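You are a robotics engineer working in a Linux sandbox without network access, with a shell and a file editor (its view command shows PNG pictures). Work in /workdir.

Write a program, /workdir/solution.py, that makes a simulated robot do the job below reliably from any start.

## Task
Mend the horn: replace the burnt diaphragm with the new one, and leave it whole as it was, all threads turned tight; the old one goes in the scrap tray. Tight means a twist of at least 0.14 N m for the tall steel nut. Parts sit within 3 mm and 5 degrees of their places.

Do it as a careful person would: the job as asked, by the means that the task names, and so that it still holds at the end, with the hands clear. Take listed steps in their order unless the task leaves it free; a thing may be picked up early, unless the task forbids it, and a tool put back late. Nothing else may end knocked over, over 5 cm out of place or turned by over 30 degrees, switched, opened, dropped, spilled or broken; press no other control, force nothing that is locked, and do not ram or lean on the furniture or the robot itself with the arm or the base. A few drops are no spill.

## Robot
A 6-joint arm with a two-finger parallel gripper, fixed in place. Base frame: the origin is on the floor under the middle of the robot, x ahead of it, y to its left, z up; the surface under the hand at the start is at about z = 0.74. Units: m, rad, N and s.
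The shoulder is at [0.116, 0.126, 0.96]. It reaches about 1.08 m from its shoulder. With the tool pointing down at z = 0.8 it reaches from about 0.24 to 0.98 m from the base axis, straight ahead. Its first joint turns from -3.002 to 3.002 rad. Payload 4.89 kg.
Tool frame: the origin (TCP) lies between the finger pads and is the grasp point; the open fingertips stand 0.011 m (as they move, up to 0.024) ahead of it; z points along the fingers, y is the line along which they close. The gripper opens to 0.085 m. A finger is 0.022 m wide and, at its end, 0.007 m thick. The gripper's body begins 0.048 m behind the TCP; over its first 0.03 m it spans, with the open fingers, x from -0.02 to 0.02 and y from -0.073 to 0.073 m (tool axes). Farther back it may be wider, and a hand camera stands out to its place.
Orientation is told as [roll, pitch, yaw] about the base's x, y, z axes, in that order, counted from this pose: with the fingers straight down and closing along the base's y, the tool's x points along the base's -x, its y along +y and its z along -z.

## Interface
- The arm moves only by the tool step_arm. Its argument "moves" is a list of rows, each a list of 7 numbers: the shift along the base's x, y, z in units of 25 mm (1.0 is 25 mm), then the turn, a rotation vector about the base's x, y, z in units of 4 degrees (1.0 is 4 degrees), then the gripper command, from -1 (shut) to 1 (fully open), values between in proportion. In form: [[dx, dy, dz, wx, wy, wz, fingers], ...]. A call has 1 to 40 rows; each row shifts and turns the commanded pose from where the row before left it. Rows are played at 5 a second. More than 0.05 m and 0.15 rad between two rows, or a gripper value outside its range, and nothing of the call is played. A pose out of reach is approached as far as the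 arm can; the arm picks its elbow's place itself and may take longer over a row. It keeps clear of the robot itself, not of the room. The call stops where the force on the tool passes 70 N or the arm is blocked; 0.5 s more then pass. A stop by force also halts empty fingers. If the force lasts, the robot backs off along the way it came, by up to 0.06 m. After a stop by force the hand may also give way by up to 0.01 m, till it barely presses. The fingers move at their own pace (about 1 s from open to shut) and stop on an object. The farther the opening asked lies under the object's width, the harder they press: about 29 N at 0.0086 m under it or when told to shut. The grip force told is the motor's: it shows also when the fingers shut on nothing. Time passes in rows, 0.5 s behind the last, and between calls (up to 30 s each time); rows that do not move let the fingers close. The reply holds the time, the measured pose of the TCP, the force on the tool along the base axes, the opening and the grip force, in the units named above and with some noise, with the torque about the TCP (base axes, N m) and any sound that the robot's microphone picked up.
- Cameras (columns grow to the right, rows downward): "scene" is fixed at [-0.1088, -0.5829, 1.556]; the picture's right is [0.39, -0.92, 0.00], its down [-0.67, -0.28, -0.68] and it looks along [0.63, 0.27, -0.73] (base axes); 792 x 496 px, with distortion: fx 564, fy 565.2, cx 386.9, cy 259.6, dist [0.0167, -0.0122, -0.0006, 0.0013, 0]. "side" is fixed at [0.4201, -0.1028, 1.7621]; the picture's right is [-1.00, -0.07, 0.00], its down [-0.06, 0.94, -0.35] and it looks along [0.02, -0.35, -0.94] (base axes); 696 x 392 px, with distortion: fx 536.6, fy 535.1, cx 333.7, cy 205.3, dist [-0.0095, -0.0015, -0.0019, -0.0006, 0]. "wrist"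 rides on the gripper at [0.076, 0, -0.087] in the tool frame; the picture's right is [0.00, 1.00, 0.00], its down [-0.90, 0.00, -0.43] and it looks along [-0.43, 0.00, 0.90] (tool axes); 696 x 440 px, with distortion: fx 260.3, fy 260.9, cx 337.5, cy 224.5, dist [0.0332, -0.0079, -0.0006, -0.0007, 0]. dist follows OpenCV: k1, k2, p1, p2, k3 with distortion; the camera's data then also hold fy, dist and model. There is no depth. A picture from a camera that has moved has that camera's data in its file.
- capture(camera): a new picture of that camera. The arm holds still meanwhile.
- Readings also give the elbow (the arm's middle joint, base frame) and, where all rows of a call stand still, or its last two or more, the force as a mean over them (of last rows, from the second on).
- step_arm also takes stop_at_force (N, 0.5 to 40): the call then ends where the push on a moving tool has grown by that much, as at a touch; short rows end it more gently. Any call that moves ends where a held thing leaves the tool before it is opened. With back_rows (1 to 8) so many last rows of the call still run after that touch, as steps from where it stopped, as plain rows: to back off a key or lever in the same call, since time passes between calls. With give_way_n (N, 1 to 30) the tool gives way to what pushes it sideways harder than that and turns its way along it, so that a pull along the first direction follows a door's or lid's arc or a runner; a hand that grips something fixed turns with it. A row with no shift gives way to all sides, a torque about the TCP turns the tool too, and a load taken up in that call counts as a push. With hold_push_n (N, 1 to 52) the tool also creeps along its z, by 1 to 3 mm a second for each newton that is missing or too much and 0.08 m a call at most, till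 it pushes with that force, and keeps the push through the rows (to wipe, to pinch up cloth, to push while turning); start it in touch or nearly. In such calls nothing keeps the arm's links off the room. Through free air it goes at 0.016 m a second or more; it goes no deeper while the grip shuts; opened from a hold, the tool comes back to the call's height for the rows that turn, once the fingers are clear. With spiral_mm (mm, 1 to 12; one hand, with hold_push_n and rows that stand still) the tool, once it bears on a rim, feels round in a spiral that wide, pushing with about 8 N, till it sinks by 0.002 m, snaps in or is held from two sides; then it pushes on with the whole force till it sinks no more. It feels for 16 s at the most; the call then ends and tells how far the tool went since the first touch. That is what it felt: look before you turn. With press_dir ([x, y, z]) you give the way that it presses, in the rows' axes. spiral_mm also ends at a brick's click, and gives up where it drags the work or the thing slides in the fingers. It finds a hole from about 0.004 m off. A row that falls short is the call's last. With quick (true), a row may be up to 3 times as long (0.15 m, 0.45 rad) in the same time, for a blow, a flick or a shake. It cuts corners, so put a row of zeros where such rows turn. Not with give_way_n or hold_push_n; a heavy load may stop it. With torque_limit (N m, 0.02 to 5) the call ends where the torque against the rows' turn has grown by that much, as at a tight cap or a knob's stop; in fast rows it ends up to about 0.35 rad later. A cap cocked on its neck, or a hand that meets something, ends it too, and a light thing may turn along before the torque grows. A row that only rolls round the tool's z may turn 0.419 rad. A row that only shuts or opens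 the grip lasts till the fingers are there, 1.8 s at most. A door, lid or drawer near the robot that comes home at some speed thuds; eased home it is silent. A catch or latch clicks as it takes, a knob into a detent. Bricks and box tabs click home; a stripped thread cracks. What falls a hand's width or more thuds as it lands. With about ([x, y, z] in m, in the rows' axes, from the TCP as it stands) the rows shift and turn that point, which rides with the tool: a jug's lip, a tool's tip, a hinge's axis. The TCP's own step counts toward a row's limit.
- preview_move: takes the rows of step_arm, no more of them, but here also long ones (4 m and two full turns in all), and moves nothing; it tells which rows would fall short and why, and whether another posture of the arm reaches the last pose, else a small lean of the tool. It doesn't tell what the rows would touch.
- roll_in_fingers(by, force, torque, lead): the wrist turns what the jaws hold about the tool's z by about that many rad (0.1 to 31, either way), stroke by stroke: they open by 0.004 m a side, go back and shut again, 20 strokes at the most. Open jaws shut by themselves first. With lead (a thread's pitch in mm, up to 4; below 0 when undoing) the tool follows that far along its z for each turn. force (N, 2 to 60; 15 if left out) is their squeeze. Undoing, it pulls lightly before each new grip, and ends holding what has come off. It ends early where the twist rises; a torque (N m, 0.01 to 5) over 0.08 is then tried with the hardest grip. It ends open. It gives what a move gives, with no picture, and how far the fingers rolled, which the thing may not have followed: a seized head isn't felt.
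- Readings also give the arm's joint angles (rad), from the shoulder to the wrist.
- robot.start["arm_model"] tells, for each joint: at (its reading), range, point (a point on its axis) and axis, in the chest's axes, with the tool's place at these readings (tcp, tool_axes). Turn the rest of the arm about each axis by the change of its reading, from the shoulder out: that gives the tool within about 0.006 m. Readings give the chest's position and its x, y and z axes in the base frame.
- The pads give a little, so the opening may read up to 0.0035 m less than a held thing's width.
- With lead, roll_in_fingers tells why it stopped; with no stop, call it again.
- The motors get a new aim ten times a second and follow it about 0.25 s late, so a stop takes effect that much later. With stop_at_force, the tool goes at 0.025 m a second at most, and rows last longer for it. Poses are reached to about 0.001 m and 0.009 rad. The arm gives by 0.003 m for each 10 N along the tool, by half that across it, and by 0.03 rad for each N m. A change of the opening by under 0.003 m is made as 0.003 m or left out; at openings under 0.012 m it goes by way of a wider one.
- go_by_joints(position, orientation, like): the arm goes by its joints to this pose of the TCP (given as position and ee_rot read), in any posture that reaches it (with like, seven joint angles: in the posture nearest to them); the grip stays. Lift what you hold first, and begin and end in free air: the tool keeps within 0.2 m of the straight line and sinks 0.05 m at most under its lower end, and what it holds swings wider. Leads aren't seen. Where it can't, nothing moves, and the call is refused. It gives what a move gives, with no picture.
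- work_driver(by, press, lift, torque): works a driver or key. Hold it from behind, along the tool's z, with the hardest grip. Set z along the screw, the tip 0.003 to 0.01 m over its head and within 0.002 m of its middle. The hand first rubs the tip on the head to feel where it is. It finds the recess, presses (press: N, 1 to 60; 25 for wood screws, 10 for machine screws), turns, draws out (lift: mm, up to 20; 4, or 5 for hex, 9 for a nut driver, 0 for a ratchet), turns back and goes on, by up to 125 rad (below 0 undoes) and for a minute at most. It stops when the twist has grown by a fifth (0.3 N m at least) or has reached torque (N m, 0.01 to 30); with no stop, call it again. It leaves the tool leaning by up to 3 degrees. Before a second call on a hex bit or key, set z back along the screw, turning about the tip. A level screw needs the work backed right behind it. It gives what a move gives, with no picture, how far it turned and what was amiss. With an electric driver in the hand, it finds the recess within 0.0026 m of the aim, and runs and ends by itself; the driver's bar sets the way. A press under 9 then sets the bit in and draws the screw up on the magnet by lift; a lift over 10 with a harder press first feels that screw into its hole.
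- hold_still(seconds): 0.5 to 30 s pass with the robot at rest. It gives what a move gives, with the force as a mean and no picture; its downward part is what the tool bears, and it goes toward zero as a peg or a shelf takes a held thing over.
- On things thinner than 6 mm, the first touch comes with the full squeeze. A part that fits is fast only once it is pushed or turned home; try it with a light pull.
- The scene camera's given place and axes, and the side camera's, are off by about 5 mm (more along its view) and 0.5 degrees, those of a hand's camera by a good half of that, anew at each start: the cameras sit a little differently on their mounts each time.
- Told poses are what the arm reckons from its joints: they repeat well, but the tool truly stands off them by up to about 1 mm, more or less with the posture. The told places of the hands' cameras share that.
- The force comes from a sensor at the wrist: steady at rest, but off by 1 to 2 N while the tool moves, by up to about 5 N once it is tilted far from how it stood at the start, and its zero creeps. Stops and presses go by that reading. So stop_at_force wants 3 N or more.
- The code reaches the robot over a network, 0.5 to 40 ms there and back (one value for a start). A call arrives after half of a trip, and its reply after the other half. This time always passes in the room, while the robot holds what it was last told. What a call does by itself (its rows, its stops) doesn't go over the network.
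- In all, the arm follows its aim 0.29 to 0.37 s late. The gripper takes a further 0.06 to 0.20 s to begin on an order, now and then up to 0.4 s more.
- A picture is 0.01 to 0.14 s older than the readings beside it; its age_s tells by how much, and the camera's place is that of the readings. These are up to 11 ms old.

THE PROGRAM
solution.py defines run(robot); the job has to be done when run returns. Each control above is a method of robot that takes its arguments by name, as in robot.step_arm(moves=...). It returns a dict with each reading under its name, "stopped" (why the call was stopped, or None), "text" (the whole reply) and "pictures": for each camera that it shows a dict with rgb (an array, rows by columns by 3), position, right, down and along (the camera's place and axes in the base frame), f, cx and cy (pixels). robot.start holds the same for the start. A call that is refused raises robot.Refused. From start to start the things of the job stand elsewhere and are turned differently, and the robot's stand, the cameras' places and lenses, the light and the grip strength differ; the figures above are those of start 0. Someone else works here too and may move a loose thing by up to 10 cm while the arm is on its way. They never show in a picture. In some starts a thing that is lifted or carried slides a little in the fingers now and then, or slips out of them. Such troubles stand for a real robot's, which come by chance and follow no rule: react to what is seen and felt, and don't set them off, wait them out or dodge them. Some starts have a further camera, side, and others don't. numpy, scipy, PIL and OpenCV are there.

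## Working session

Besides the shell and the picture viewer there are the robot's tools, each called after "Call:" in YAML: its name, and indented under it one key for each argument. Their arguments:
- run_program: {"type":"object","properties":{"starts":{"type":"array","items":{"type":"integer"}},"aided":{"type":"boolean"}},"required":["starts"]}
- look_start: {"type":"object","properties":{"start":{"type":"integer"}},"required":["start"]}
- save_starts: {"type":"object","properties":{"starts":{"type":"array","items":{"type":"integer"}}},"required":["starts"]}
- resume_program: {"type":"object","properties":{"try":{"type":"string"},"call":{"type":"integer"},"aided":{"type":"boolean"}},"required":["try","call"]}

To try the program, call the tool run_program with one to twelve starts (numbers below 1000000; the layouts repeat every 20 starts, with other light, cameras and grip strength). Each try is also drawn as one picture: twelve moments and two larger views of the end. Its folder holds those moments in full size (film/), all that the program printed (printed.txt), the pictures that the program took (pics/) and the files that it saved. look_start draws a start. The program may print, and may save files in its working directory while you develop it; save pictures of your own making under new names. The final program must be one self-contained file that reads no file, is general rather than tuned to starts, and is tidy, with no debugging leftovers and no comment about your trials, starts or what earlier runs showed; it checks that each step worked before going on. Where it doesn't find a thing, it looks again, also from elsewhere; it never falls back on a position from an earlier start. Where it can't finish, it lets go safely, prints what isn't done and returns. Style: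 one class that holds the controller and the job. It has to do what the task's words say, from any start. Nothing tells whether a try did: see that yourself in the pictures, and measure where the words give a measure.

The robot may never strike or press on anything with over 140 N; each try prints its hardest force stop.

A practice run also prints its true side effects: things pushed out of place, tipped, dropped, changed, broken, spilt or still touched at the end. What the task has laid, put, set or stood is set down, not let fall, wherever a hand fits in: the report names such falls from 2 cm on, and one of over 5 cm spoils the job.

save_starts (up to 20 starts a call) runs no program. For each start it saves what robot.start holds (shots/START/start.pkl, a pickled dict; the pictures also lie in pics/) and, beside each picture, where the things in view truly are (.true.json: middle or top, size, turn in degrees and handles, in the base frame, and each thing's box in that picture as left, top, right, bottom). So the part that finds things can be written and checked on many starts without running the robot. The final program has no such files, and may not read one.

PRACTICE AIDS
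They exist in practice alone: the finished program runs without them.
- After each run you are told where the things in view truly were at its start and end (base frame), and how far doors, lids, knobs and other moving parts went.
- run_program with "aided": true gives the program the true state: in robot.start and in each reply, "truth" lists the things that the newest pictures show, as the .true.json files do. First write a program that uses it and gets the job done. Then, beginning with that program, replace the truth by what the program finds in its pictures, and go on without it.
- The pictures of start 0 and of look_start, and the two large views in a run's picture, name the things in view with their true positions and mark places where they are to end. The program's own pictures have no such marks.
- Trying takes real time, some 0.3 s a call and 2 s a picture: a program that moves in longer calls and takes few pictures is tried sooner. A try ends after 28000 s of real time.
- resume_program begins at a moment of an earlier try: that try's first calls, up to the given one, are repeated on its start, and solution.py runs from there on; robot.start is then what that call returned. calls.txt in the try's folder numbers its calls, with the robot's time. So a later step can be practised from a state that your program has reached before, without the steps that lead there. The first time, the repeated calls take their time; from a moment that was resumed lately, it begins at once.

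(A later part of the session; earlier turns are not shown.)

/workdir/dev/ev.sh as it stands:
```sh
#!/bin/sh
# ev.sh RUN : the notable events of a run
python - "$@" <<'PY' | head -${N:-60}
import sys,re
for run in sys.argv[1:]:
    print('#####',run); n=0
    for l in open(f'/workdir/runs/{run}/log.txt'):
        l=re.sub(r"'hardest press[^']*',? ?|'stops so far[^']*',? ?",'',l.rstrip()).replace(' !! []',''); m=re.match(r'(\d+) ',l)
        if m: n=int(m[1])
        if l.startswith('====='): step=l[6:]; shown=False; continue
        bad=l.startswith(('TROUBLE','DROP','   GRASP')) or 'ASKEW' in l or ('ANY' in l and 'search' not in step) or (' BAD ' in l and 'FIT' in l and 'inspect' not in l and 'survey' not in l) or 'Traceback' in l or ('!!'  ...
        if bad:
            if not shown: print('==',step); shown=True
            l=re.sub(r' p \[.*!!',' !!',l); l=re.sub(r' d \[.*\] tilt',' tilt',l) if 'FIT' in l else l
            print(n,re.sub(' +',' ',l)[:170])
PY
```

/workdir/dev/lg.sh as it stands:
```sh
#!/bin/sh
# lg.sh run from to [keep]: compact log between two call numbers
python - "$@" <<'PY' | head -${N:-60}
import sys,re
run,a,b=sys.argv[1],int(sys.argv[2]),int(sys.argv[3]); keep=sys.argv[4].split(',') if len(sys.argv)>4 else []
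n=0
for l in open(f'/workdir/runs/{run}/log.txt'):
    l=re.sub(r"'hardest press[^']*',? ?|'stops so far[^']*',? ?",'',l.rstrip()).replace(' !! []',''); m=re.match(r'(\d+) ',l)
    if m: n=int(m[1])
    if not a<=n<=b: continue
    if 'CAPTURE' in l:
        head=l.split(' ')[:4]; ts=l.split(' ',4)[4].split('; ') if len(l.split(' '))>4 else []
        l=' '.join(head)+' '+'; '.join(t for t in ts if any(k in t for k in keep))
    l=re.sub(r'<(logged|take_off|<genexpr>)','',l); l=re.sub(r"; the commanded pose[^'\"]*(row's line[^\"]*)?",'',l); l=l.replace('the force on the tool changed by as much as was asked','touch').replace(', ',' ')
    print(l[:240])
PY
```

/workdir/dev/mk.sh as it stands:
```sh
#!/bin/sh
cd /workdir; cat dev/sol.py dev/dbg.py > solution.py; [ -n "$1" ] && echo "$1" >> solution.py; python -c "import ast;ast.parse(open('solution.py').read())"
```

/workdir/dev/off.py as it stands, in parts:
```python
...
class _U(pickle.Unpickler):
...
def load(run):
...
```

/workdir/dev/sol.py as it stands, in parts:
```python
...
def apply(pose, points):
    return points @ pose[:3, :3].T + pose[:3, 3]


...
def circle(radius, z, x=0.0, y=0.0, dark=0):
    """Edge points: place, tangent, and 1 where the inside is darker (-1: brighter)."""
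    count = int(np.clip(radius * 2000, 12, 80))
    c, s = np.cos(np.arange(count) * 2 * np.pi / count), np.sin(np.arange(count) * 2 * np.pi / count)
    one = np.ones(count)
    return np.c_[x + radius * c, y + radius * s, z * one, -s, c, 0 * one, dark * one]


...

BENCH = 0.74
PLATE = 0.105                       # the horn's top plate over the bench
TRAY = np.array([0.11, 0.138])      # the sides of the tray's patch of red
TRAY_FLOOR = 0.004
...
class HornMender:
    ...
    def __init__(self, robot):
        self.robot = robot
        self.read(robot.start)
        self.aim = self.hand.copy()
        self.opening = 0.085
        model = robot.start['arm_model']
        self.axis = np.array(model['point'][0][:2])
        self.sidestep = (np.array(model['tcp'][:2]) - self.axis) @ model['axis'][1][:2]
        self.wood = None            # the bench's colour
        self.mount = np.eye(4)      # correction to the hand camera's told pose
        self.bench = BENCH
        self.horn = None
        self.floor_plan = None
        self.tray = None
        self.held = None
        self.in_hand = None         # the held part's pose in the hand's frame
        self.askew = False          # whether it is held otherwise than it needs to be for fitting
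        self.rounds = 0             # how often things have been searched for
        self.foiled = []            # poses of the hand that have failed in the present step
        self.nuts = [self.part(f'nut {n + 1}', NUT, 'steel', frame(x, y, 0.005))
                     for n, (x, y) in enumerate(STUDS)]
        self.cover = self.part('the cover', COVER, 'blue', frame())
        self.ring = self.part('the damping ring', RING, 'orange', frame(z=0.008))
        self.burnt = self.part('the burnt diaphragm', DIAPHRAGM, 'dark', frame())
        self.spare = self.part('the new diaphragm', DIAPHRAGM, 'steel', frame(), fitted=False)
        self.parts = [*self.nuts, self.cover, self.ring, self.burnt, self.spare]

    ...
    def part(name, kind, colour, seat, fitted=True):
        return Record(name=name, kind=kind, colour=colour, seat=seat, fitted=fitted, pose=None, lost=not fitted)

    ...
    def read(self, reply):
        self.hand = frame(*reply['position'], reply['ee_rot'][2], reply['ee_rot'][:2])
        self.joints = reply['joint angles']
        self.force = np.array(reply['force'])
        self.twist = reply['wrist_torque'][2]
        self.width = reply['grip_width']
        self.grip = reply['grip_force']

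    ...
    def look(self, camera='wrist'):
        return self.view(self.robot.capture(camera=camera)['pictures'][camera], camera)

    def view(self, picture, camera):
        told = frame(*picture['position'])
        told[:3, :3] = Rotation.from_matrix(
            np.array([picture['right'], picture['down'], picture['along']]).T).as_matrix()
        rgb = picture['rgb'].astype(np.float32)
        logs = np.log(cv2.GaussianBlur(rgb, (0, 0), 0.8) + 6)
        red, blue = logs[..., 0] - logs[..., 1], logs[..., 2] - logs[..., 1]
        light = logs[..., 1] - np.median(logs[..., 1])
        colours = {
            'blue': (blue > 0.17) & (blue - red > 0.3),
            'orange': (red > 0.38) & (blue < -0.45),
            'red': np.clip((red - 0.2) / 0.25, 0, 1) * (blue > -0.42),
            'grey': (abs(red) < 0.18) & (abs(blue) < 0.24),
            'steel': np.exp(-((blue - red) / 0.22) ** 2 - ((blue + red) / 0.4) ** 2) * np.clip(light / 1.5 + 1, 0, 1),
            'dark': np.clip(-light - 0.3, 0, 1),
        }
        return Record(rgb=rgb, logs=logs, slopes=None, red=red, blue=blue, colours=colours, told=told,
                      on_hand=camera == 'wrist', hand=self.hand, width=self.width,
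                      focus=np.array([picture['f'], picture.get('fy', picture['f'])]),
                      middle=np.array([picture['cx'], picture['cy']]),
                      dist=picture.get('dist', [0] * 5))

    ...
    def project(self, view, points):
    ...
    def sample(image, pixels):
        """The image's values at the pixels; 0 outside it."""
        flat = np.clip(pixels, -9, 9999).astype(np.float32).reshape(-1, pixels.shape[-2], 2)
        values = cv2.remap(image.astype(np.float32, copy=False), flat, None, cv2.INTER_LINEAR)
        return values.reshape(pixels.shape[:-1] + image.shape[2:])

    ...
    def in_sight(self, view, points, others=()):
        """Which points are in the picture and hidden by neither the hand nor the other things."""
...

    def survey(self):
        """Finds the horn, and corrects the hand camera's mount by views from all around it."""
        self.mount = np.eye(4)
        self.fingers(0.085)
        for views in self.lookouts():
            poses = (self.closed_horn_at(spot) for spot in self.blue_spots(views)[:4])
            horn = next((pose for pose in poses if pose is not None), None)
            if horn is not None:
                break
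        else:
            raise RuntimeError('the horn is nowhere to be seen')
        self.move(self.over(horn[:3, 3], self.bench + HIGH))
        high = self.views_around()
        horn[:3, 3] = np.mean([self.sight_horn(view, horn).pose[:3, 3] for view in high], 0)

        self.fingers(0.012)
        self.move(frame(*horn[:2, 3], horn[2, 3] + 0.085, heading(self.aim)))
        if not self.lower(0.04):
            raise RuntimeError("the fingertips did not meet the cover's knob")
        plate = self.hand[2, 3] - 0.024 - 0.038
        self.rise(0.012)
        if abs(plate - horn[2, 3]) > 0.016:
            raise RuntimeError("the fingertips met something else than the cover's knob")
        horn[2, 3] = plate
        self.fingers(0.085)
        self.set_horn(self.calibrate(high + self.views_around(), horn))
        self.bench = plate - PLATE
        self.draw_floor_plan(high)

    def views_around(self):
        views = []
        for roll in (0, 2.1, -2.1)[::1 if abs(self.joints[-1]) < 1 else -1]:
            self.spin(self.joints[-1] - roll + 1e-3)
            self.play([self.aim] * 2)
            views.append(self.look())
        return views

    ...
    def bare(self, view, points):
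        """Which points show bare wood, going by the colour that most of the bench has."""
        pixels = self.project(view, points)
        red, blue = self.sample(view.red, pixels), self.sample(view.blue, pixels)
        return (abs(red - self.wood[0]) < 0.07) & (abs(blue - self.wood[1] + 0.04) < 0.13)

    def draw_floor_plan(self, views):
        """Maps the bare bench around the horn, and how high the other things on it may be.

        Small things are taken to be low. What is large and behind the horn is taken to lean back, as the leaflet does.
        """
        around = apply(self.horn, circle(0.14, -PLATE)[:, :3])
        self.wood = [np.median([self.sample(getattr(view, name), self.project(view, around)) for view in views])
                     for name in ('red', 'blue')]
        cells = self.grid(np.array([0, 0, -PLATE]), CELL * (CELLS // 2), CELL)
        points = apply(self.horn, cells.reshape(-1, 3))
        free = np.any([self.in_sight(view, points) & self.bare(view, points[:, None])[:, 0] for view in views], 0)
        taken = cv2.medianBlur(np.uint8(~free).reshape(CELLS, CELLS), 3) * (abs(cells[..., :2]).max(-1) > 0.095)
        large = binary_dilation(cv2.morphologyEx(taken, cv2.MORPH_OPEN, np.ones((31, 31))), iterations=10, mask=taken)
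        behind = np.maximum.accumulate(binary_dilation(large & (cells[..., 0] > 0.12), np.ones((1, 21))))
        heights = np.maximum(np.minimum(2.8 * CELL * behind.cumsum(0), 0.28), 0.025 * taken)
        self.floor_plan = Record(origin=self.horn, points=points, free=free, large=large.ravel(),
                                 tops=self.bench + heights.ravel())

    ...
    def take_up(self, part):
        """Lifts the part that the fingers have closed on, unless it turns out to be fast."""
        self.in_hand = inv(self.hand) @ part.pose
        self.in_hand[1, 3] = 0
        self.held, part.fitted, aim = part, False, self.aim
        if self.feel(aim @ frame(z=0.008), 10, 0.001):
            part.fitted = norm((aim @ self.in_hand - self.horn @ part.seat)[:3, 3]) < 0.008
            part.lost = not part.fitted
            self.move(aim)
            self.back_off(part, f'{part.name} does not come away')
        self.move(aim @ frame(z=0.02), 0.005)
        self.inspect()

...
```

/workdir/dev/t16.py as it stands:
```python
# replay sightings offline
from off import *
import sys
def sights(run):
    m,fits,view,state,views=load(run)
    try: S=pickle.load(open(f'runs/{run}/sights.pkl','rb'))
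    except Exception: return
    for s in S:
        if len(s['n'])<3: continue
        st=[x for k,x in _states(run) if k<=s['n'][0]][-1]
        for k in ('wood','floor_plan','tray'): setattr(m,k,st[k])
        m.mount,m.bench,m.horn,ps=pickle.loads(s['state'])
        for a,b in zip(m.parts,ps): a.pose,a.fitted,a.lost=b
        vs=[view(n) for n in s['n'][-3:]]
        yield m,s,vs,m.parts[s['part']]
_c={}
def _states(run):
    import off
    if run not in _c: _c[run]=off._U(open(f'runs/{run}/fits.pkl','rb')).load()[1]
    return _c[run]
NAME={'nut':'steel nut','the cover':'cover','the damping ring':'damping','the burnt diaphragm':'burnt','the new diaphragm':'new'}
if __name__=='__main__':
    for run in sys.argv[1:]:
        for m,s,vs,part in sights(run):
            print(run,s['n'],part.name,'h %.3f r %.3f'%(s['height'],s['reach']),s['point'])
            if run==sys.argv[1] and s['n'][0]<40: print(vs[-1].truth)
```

```bash
cd /workdir; python - <<'E'
s=open('dev/sol.py').read()
def rep(a,b):
    global s
    assert s.count(a)==1,a
    s=s.replace(a,b)
rep("""        self.wood = None            # the bench's colour
""","""        self.gains = np.ones(3)     # correction to the hand camera's colours
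""")
rep("""        self.mount = np.eye(4)      # correction to the hand camera's told pose
""","""        self.mount = np.eye(4)      # and to its told pose
""")
rep("""        rgb = picture['rgb'].astype(np.float32)
""","""        rgb = (picture['rgb'] * (self.gains if camera == 'wrist' else 1)).astype(np.float32)
""")
rep("""BENCH = 0.74
""","""BENCH = 0.74
WOOD = np.array([0.12, 0, -0.23])   # the bench's red, green and blue, as logs over its green
""")
rep("""        high = self.views_around()
        horn[:3, 3]""","""        self.balance(self.look(), apply(horn, circle(0.14, -PLATE)[:, :3]))
        high = self.views_around()
        horn[:3, 3]""")
rep("""    def survey(self):
        \"\"\"Finds the horn, and corrects the hand camera's mount by views from all around it.\"\"\"
""","""    def balance(self, view, points):
        \"\"\"Evens out the hand camera's colour cast, going by points of which most are bare wood.\"\"\"
        logs = self.sample(view.logs, self.project(view, points[self.in_sight(view, points)]))
        self.gains = self.gains * np.exp(WOOD - np.median(logs - logs[:, 1:2], 0))

    def survey(self):
        \"\"\"Finds the horn, and corrects the hand camera by views from all around it.\"\"\"
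""")
rep("""        \"\"\"Which points show bare wood, going by the colour that most of the bench has.\"\"\"
""","""        \"\"\"Which points show bare wood.\"\"\"
""")
rep("""(abs(red - self.wood[0]) < 0.07) & (abs(blue - self.wood[1] + 0.04) < 0.13)""","""(abs(red - WOOD[0]) < 0.07) & (abs(blue - WOOD[2] + 0.04) < 0.13)""")
rep("""        around = apply(self.horn, circle(0.14, -PLATE)[:, :3])
        self.wood = [np.median([self.sample(getattr(view, name), self.project(view, around)) for view in views])
                     for name in ('red', 'blue')]
""","")
open('dev/sol.py','w').write(s)
E
sed -i "s/'wood',//" dev/off.py dev/t16.py
cat > dev/t20.py <<'E'
from off import *
import os
d=[]
for run in [r.split('/')[1] for r in sorted(glob.glob('runs/02[4-9]_start*/fits.pkl'))]:
    m,fits,view,state,views=load(run); f=[f for f in fits if f['k'].get('calibrate')][-1]
    import off; st=off._U(open(f'runs/{run}/fits.pkl','rb')).load()[1][0][1]
    m.balance(view(f['n'][0]),apply(st['horn'],circle(0.14,-PLATE)[:,:3])); w=WOOD-np.log(m.gains)
    d.append(w[[0,2]]-st['wood'])
print('single minus three views',np.percentile(d,[0,50,100],axis=0).T.round(3).tolist())
rows=[]
for n in sorted(int(d) for d in os.listdir('shots')):
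    rgb=pickle.load(open(f'shots/{n}/start.pkl','rb'))['pictures']['wrist']['rgb'].astype(np.float32); g=rgb[...,1]
    b=g>np.median(g); c=rgb[...,0]-rgb[...,1]; noise=np.median(abs(c-cv2.GaussianBlur(c,(0,0),2))[b])
    def grad(s): 
        a=cv2.GaussianBlur(g,(0,0),s) if s else g
        return np.hypot(cv2.Sobel(a,-1,1,0),cv2.Sobel(a,-1,0,1))
    g0,g2=grad(0),grad(2); top=g2>np.percentile(g2,99)
    lg=np.log(rgb+6); rows.append((n,np.median(g[b]),noise,np.percentile(g0[top],80)/np.percentile(g2[top],80),np.median((lg[...,0]-lg[...,1])[b]),np.median((lg[...,2]-lg[...,1])[b]),(rgb.max(-1)>250).mean()))
a=np.array(rows)
for k,name in enumerate(['bright','noise','sharp','red','blue','clipped'],1):
    o=np.argsort(a[:,k]); print(name,'median %.2f'%np.median(a[:,k]),' '.join('%d:%.2f'%(a[i,0],a[i,k]) for i in np.r_[o[:4],o[-4:]]))
E
python dev/t20.py
```

```text
single minus three views [[-0.001, 0.001, 0.003], [-0.005, -0.002, 0.001]]
bright median 140.50 1040:91.00 1015:93.00 1025:93.00 1050:99.00 1016:183.00 1031:187.00 1023:188.00 1074:193.00
noise median 0.64 1015:0.41 1013:0.42 1029:0.43 1031:0.44 18:1.10 1004:1.12 1071:1.14 1014:1.17
sharp median 2.18 1010:1.77 1062:1.81 1017:1.81 1043:1.82 11:2.61 1065:2.61 1005:2.68 1071:2.82
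red median 0.12 1025:0.00 1036:0.04 1031:0.06 1003:0.06 1060:0.17 1077:0.19 1032:0.19 49:0.31
blue median -0.23 49:-0.38 1060:-0.33 1028:-0.32 1062:-0.31 1074:-0.16 1016:-0.16 1058:-0.15 19:-0.15
clipped median 0.00 1:0.00 9:0.00 13:0.00 1007:0.00 1023:0.05 1062:0.05 1074:0.07 1014:0.15
```

```bash
cd /workdir; cp dev/sol.py dev/sol_v8.py; sh dev/mk.sh "INJECT = {'steel nut': 0.06, 'cover': 0.03, 'damping': 0.05, 'diaphragm': 0.03, 'most': 2}; SALT = 4"
```

```text
(no output)
```

Call:
run_program:
  starts: [49,1025,1040,1074,1014,1010,1062,1071]
  aided: true

```text
start 49: the program ran to its end; ended at 1378 s after 767 calls; force stops 0; side effects: none; picture: runs/035_start49/film.png
truly, at the start (base frame, m): new diaphragm middle [0.589, 0.083, 0.773], turned -49.0 degrees; blue rear cover middle [0.584, 0.26, 0.864], turned -90.0 degrees; tall steel nut middle [0.626, 0.26, 0.866], turned -90.0 degrees; tall steel nut middle [0.563, 0.296, 0.866], turned -90.0 degrees; tall steel nut middle [0.563, 0.224, 0.866], turned -90.0 degrees; scrap tray top [0.469, -0.066, 0.744], turned -107.0 degrees; horn body middle [0.584, 0.26, 0.799], turned -90.0 degrees; green spares carton middle [0.589, 0.083, 0.752], turned -74.0 degrees; horn tweeter leaflet middle [0.879, 0.176, 0.873], turned -76.0 degrees; scrap tray middle [0.469, -0.066, 0.751], turned -107.0 degrees
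truly, at the end (base frame, m): new diaphragm middle [0.584, 0.259, 0.851], turned -90.0 degrees; blue rear cover middle [0.584, 0.26, 0.864], turned -91.0 degrees; tall steel nut middle [0.626, 0.259, 0.866], turned -40.0 degrees; tall steel nut middle [0.563, 0.296, 0.866], turned -38.0 degrees; tall steel nut middle [0.563, 0.223, 0.866], turned -49.0 degrees; burnt diaphragm middle [0.469, -0.067, 0.753], turned -119.0 degrees; scrap tray top [0.469, -0.066, 0.744], turned -107.0 degrees; horn body middle [0.584, 0.259, 0.799], turned -90.0 degrees; green spares carton middle [0.589, 0.083, 0.752], turned -74.0 degrees; horn tweeter leaflet middle [0.879, 0.176, 0.873], turned -76.0 degrees; scrap tray middle [0.469, -0.066, 0.751], turned -107.0 degrees
Trying again: the cover has left the fingers
Trying again: the damping ring has left the fingers
The horn is mended.

start 1025: the program ran to its end; ended at 1181 s after 644 calls; force stops 0; side effects: none; picture: runs/035_start1025/film.png
truly, at the start (base frame, m): new diaphragm middle [0.571, -0.327, 0.773], turned -88.0 degrees; blue rear cover middle [0.703, -0.194, 0.864], turned -135.0 degrees; tall steel nut middle [0.733, -0.223, 0.866], turned -135.0 degrees; tall steel nut middle [0.714, -0.153, 0.866], turned -135.0 degrees; tall steel nut middle [0.662, -0.205, 0.866], turned -135.0 degrees; scrap tray top [0.424, -0.364, 0.744], turned -135.0 degrees
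truly, at the end (base frame, m): new diaphragm middle [0.702, -0.193, 0.851], turned -135.0 degrees; blue rear cover middle [0.703, -0.192, 0.864], turned -135.0 degrees; tall steel nut middle [0.732, -0.223, 0.866], turned -87.0 degrees; tall steel nut middle [0.713, -0.152, 0.866], turned -80.0 degrees; tall steel nut middle [0.662, -0.204, 0.866], turned -45.0 degrees; burnt diaphragm middle [0.424, -0.364, 0.753], turned -150.0 degrees; scrap tray top [0.424, -0.364, 0.744], turned -135.0 degrees; horn body middle [0.702, -0.193, 0.799], turned -135.0 degrees; green spares carton middle [0.571, -0.327, 0.752], turned -113.0 degrees; horn tweeter leaflet middle [0.85, -0.47, 0.873], turned -146.0 degrees; scrap tray middle [0.424, -0.364, 0.751], turned -135.0 degrees
The horn is mended.

start 1040: the program ran to its end; ended at 1513 s after 829 calls; force stops 0; side effects: none; picture: runs/035_start1040/film.png
truly, at the start (base frame, m): new diaphragm middle [0.412, -0.386, 0.773], turned -135.0 degrees; blue rear cover middle [0.597, -0.3, 0.864], turned -135.0 degrees; tall steel nut middle [0.626, -0.33, 0.866], turned -135.0 degrees; tall steel nut middle [0.608, -0.259, 0.866], turned -135.0 degrees; tall steel nut middle [0.556, -0.311, 0.866], turned -135.0 degrees; scrap tray top [0.273, -0.462, 0.744], turned -116.0 degrees
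truly, at the end (base frame, m): new diaphragm middle [0.595, -0.3, 0.851], turned -135.0 degrees; blue rear cover middle [0.595, -0.3, 0.864], turned -135.0 degrees; tall steel nut middle [0.626, -0.329, 0.866], turned -28.0 degrees; tall steel nut middle [0.607, -0.259, 0.866], turned -122.0 degrees; tall steel nut middle [0.555, -0.311, 0.866], turned -46.0 degrees; burnt diaphragm middle [0.273, -0.464, 0.753], turned -172.0 degrees; scrap tray top [0.273, -0.462, 0.744], turned -116.0 degrees; horn body middle [0.596, -0.3, 0.799], turned -135.0 degrees; green spares carton middle [0.412, -0.386, 0.752], turned -160.0 degrees; horn tweeter leaflet middle [0.765, -0.567, 0.873], turned -138.0 degrees; scrap tray middle [0.273, -0.462, 0.751], turned -116.0 degrees
Trying again: nut 2 has left the fingers
Trying again: the damping ring has left the fingers
Trying again: stopped in row 4: the held thing left the tool; the commanded pose is now the measured one
Trying again: nut 3 has left the fingers
The horn is mended.

start 1074: the program ran to its end; ended at 1582 s after 843 calls; force stops 0; side effects: none; picture: runs/035_start1074/film.png
truly, at the start (base frame, m): new diaphragm middle [0.529, -0.379, 0.773], turned -87.0 degrees; blue rear cover middle [0.667, -0.3, 0.864], turned -135.0 degrees; tall steel nut middle [0.697, -0.33, 0.866], turned -135.0 degrees; tall steel nut middle [0.678, -0.259, 0.866], turned -135.0 degrees; tall steel nut middle [0.627, -0.311, 0.866], turned -135.0 degrees; scrap tray top [0.435, -0.522, 0.744], turned -116.0 degrees; black thumb nut middle [0.291, -0.585, 0.75], turned -135.0 degrees; black thumb nut middle [0.324, -0.618, 0.75], turned -135.0 degrees; scrap tray middle [0.435, -0.522, 0.751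], turned -116.0 degrees; rubber pad middle [0.252, -0.648, 0.762], turned -135.0 degrees; blue relay middle [0.363, -0.649, 0.753], turned -143.0 degrees; disc rest middle [0.282, -0.678, 0.75], turned -135.0 degrees; clamp disc middle [0.313, -0.709, 0.762], turned -135.0 degrees; green spares carton middle [0.529, -0.379, 0.752], turned -112.0 degrees; ring transformer middle [0.187, -0.717, 0.755], turned -135.0 degrees
truly, at the end (base frame, m): new diaphragm middle [0.668, -0.3, 0.851], turned -135.0 degrees; blue rear cover middle [0.668, -0.299, 0.864], turned -135.0 degrees; tall steel nut middle [0.698, -0.329, 0.866], turned -39.0 degrees; tall steel nut middle [0.679, -0.259, 0.866], turned -32.0 degrees; tall steel nut middle [0.627, -0.311, 0.866], turned -124.0 degrees; burnt diaphragm middle [0.436, -0.523, 0.753], turned -156.0 degrees; scrap tray top [0.435, -0.522, 0.744], turned -116.0 degrees; horn body middle [0.668, -0.3, 0.799], turned -135.0 degrees; green spares carton middle [0.529, -0.379, 0.752], turned -112.0 degrees; horn tweeter leaflet middle [0.724, -0.629, 0.873], turned -138.0 degrees; scrap tray middle [0.435, -0.522, 0.751], turned -116.0 degrees
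Trying again: nut 2 has left the fingers
Trying again: nut 2 has left the fingers
Trying again: nut 3 has left the fingers
Trying again: the cover has left the fingers
Trying again: stopped in row 5: the held thing left the tool; the commanded pose is now the measured one
Trying again: nut 3 has left the fingers
The horn is mended.

start 1014: the program ran to its end; ended at 1321 s after 720 calls; force stops 0; side effects: none; picture: runs/035_start1014/film.png
truly, at the start (base frame, m): new diaphragm middle [0.529, -0.379, 0.773], turned -87.0 degrees; blue rear cover middle [0.667, -0.3, 0.864], turned -135.0 degrees; tall steel nut middle [0.697, -0.33, 0.866], turned -135.0 degrees; tall steel nut middle [0.678, -0.259, 0.866], turned -135.0 degrees; tall steel nut middle [0.627, -0.311, 0.866], turned -135.0 degrees; scrap tray top [0.434, -0.522, 0.744], turned -116.0 degrees; horn body middle [0.667, -0.3, 0.799], turned -135.0 degrees; green spares carton middle [0.529, -0.379, 0.752], turned -112.0 degrees
truly, at the end (base frame, m): new diaphragm middle [0.669, -0.3, 0.851], turned -135.0 degrees; blue rear cover middle [0.669, -0.299, 0.864], turned -135.0 degrees; tall steel nut middle [0.698, -0.33, 0.866], turned -48.0 degrees; tall steel nut middle [0.679, -0.26, 0.866], turned -88.0 degrees; tall steel nut middle [0.628, -0.311, 0.866], turned -96.0 degrees; burnt diaphragm middle [0.435, -0.522, 0.753], turned -157.0 degrees; scrap tray top [0.434, -0.522, 0.744], turned -116.0 degrees; horn body middle [0.668, -0.3, 0.799], turned -135.0 degrees; green spares carton middle [0.529, -0.379, 0.752], turned -112.0 degrees; horn tweeter leaflet middle [0.724, -0.629, 0.873], turned -138.0 degrees; scrap tray middle [0.434, -0.522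, 0.751], turned -116.0 degrees
Trying again: nut 1 has left the fingers
Trying again: nut 1 has left the fingers
The horn is mended.

start 1010: the program ran to its end; ended at 1423 s after 781 calls; force stops 0; side effects: none; picture: runs/035_start1010/film.png
truly, at the start (base frame, m): new diaphragm middle [0.526, -0.443, 0.773], turned -99.0 degrees; blue rear cover middle [0.667, -0.3, 0.864], turned -135.0 degrees; tall steel nut middle [0.697, -0.33, 0.866], turned -135.0 degrees; tall steel nut middle [0.678, -0.259, 0.866], turned -135.0 degrees; tall steel nut middle [0.627, -0.311, 0.866], turned -135.0 degrees; scrap tray top [0.402, -0.513, 0.744], turned -135.0 degrees
truly, at the end (base frame, m): new diaphragm middle [0.667, -0.299, 0.851], turned -135.0 degrees; blue rear cover middle [0.667, -0.299, 0.864], turned -135.0 degrees; tall steel nut middle [0.697, -0.329, 0.866], turned -143.0 degrees; tall steel nut middle [0.678, -0.259, 0.866], turned -25.0 degrees; tall steel nut middle [0.627, -0.31, 0.866], turned -32.0 degrees; burnt diaphragm middle [0.402, -0.514, 0.753], turned -159.0 degrees; scrap tray top [0.402, -0.513, 0.744], turned -135.0 degrees; horn body middle [0.667, -0.299, 0.799], turned -135.0 degrees; green spares carton middle [0.526, -0.443, 0.752], turned -124.0 degrees; horn tweeter leaflet middle [0.851, -0.563, 0.873], turned -142.0 degrees; scrap tray middle [0.402, -0.513, 0.751], turned -135.0 degrees
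Trying again: the damping ring has left the fingers
Trying again: the damping ring has left the fingers
The horn is mended.

start 1062: the program ran to its end; ended at 1343 s after 723 calls; force stops 0; side effects: none; picture: runs/035_start1062/film.png
truly, at the start (base frame, m): new diaphragm middle [0.604, -0.392, 0.773], turned -86.0 degrees; blue rear cover middle [0.738, -0.229, 0.864], turned -135.0 degrees; tall steel nut middle [0.768, -0.259, 0.866], turned -135.0 degrees; tall steel nut middle [0.749, -0.189, 0.866], turned -135.0 degrees; tall steel nut middle [0.698, -0.24, 0.866], turned -135.0 degrees; scrap tray top [0.411, -0.389, 0.744], turned -141.0 degrees
truly, at the end (base frame, m): new diaphragm middle [0.737, -0.229, 0.851], turned -134.0 degrees; blue rear cover middle [0.737, -0.228, 0.864], turned -134.0 degrees; tall steel nut middle [0.768, -0.259, 0.866], turned 124.0 degrees; tall steel nut middle [0.749, -0.188, 0.866], turned -126.0 degrees; tall steel nut middle [0.697, -0.24, 0.866], turned -37.0 degrees; burnt diaphragm middle [0.412, -0.389, 0.753], turned -152.0 degrees; scrap tray top [0.411, -0.389, 0.744], turned -141.0 degrees; horn body middle [0.738, -0.229, 0.799], turned -135.0 degrees; green spares carton middle [0.605, -0.392, 0.752], turned -111.0 degrees; horn tweeter leaflet middle [0.884, -0.494, 0.873], turned -137.0 degrees; scrap tray middle [0.411, -0.389, 0.751], turned -141.0 degrees
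Trying again: nut 1 has left the fingers
Trying again: nut 2 has left the fingers
The horn is mended.

start 1071: the program ran to its end; ended at 1614 s after 866 calls; force stops 0; side effects: none; picture: runs/035_start1071/film.png
truly, at the start (base frame, m): new diaphragm middle [0.5, 0.247, 0.773], turned -64.0 degrees; blue rear cover middle [0.534, 0.41, 0.864], turned -90.0 degrees; tall steel nut middle [0.576, 0.41, 0.866], turned -90.0 degrees; tall steel nut middle [0.513, 0.447, 0.866], turned -90.0 degrees; tall steel nut middle [0.513, 0.374, 0.866], turned -90.0 degrees; scrap tray top [0.616, 0.115, 0.744], turned -90.0 degrees; scrap tray middle [0.616, 0.115, 0.751], turned -90.0 degrees; blue relay middle [0.566, -0.052, 0.753], turned -98.0 degrees; black thumb nut middle [0.516, -0.058, 0.75], turned -90.0 degrees; black thumb nut middle [0.469, -0.058, 0.75], turned -90.0 degrees; green spares carton middle [0.5, 0.247, 0.752], turned -89.0 degrees; horn tweeter leaflet middle [0.861, 0.211, 0.873], turned -90.0 degrees; clamp disc middle [0.572, -0.13, 0.762], turned -90.0 degrees; rubber pad middle [0.486, -0.13, 0.762], turned -90.0 degrees; disc rest middle [0.529, -0.13, 0.75], turned -90.0 degrees
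truly, at the end (base frame, m): 
Trying again: nut 3 has left the fingers
Trying again: the cover has left the fingers
Trying again: the cover is nowhere to be seen
Trying again: the cover is nowhere to be seen
Trying again: the cover is nowhere to be seen
Trying again: the cover is nowhere to be seen
Trying again: the cover is nowhere to be seen
Trying again: the cover is nowhere to be seen
Trying again: the cover is nowhere to be seen
Trying again: the cover is nowhere to be seen
Trying again: the cover is nowhere to be seen
Trying again: the cover is nowhere to be seen
Trying again: the cover is nowhere to be seen
Trying again: the cover is nowhere to be seen
Trying again: the cover is nowhere to be seen
Trying again: the cover is nowhere to be seen
Stopped: the cover is nowhere to be seen. Not done: taking off the cover, taking off the damping ring, scrapping the burnt diaphragm, putting on the new diaphragm, putting on the damping ring, putting on the cover, screwing on nut 1, screwing on nut 2, screwing on nut 3, checking nut 1, checking nut 2, checking nut 3
```

```bash
cd /workdir; cp dev/sol.py solution.py; N=14 sh dev/ev.sh 035_start1071 | cut -c1-170; grep -A1 "DROP the cover" runs/035_start1071/log.txt | head -1; N=3 sh dev/lg.sh 035_start1071 292 300 blue | cut -c1-200; for r in 1040 1074; do N=200 sh dev/ev.sh 035_start$r | grep -B2 -A4 "TROUBLE RuntimeError('stopped" | cut -c1-200; done
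```

```text
##### 035_start1071
== take_off ['nut 3']
225 DROP nut 3 move<travel<set_down<park<take_off<logged from [-169.63 9.19 65. ]
226 226 417.9 play<move<travel<set_down 1 !! ['heard: thud']
227 TROUBLE RuntimeError('nut 3 has left the fingers')
239  ANY high: 1
250  ANY close merit 0.74 nut 3 at [365. 419. 761.] tilt 1 true ([0.364, 0.419, 0.756], 0)
== take_off ['the cover']
286 DROP the cover move<travel<park<take_off<logged from [-42.87 43.93 61.1 ]
288 TROUBLE RuntimeError('the cover has left the fingers')
300  ANY high: 0
310  ANY high: 0
320  ANY high: 0
330  ANY high: 0
DROP the cover move<travel<park<take_off<logged from [-42.87  43.93  61.1 ]
292 527.9 play<spin<views_around<views_over 1 p [0.5181 0.4891 1.0508] r [-0.004 -0.002 0.619] q -0.002 F [-0.6 0.4 0.2] Tz -0.04 w 0.0853 0.1
293 529.0 play<views_around<views_over<search 2 p [0.5181 0.4891 1.0507] r [-0.004 -0.002 0.619] q -0.002 F [-0.5 0.4 0.1] Tz -0.04 w 0.0853 0.0
294 529.0 CAPTURE views_around<views_over<search<search 
608  GRASP nut 3 at [-176.13 -8.65 -72. ] tilt 180 cost 4.7 lean 0.60 roll 0.1 overlap 0.0000
618 618 1143.3 play<move<take_up<pick 5 !! ['stopped in row 4: the held thing left the tool; the commanded pose is now the measured one']
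618 TROUBLE RuntimeError('stopped in row 4: the held thing left the tool; the commanded pose is now the measured one')
619 619 1145.4 play<move<rise<travel 9 !! ['heard: thud', 'stopped in row 8: the held thing left the tool; the commanded pose is now the measured one']
619 TROUBLE RuntimeError('nut 3 has left the fingers')
631  ANY high: 1
642  ANY close merit 0.63 nut 3 at [ 502. -254. 753.] tilt 70 true ([0.5, -0.252, 0.751], 69)
== take_off ['the damping ring']
440 440 837.0 play<move<take_up<pick 5 !! ['stopped in row 5: the held thing left the tool; the commanded pose is now the measured one']
440 TROUBLE RuntimeError('stopped in row 5: the held thing left the tool; the commanded pose is now the measured one')
== screw_on ['nut 3']
698 698 1331.7 play<move<rise<travel 8 !! ['stopped in row 6: the held thing left the tool; the commanded pose is now the measured one']
698 TROUBLE RuntimeError('nut 3 has left the fingers')
710  ANY high: 1
```

View /workdir/runs/035_start1071/film.png

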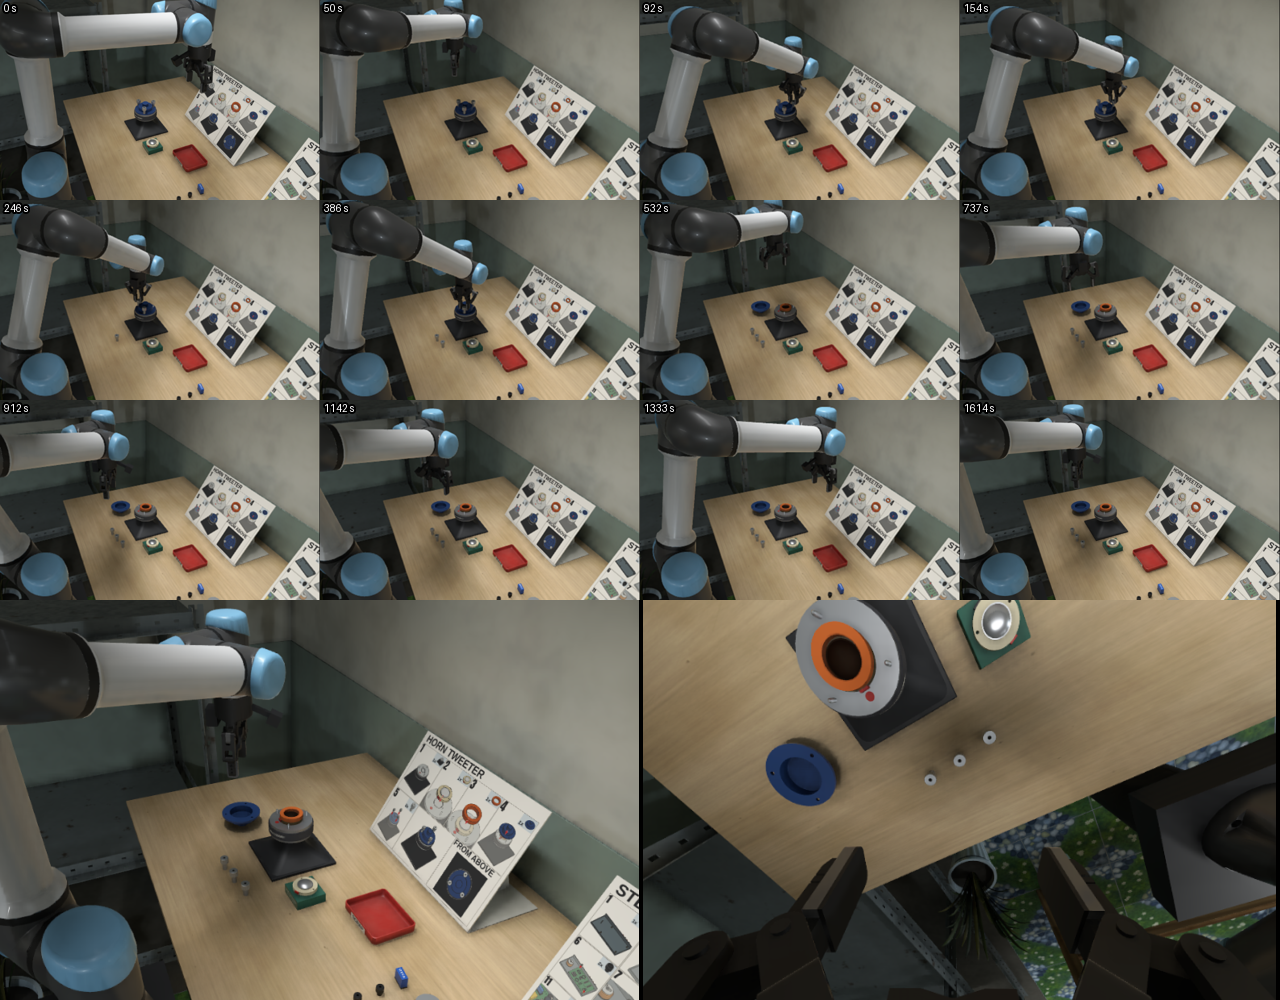

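```bash
cd /workdir; python - <<'E'
s=open('dev/sol.py').read()
a="""        self.held, part.fitted, aim = part, False, self.aim
"""
assert s.count(a)==1
s=s.replace(a,"""        self.held, self.askew, part.fitted, aim = part, True, False, self.aim
""")
open('dev/sol.py','w').write(s)
E
cp dev/sol.py dev/sol_v9.py; cp dev/sol.py solution.py; python -c "import ast;ast.parse(open('solution.py').read())"
```

```text
(no output)
```

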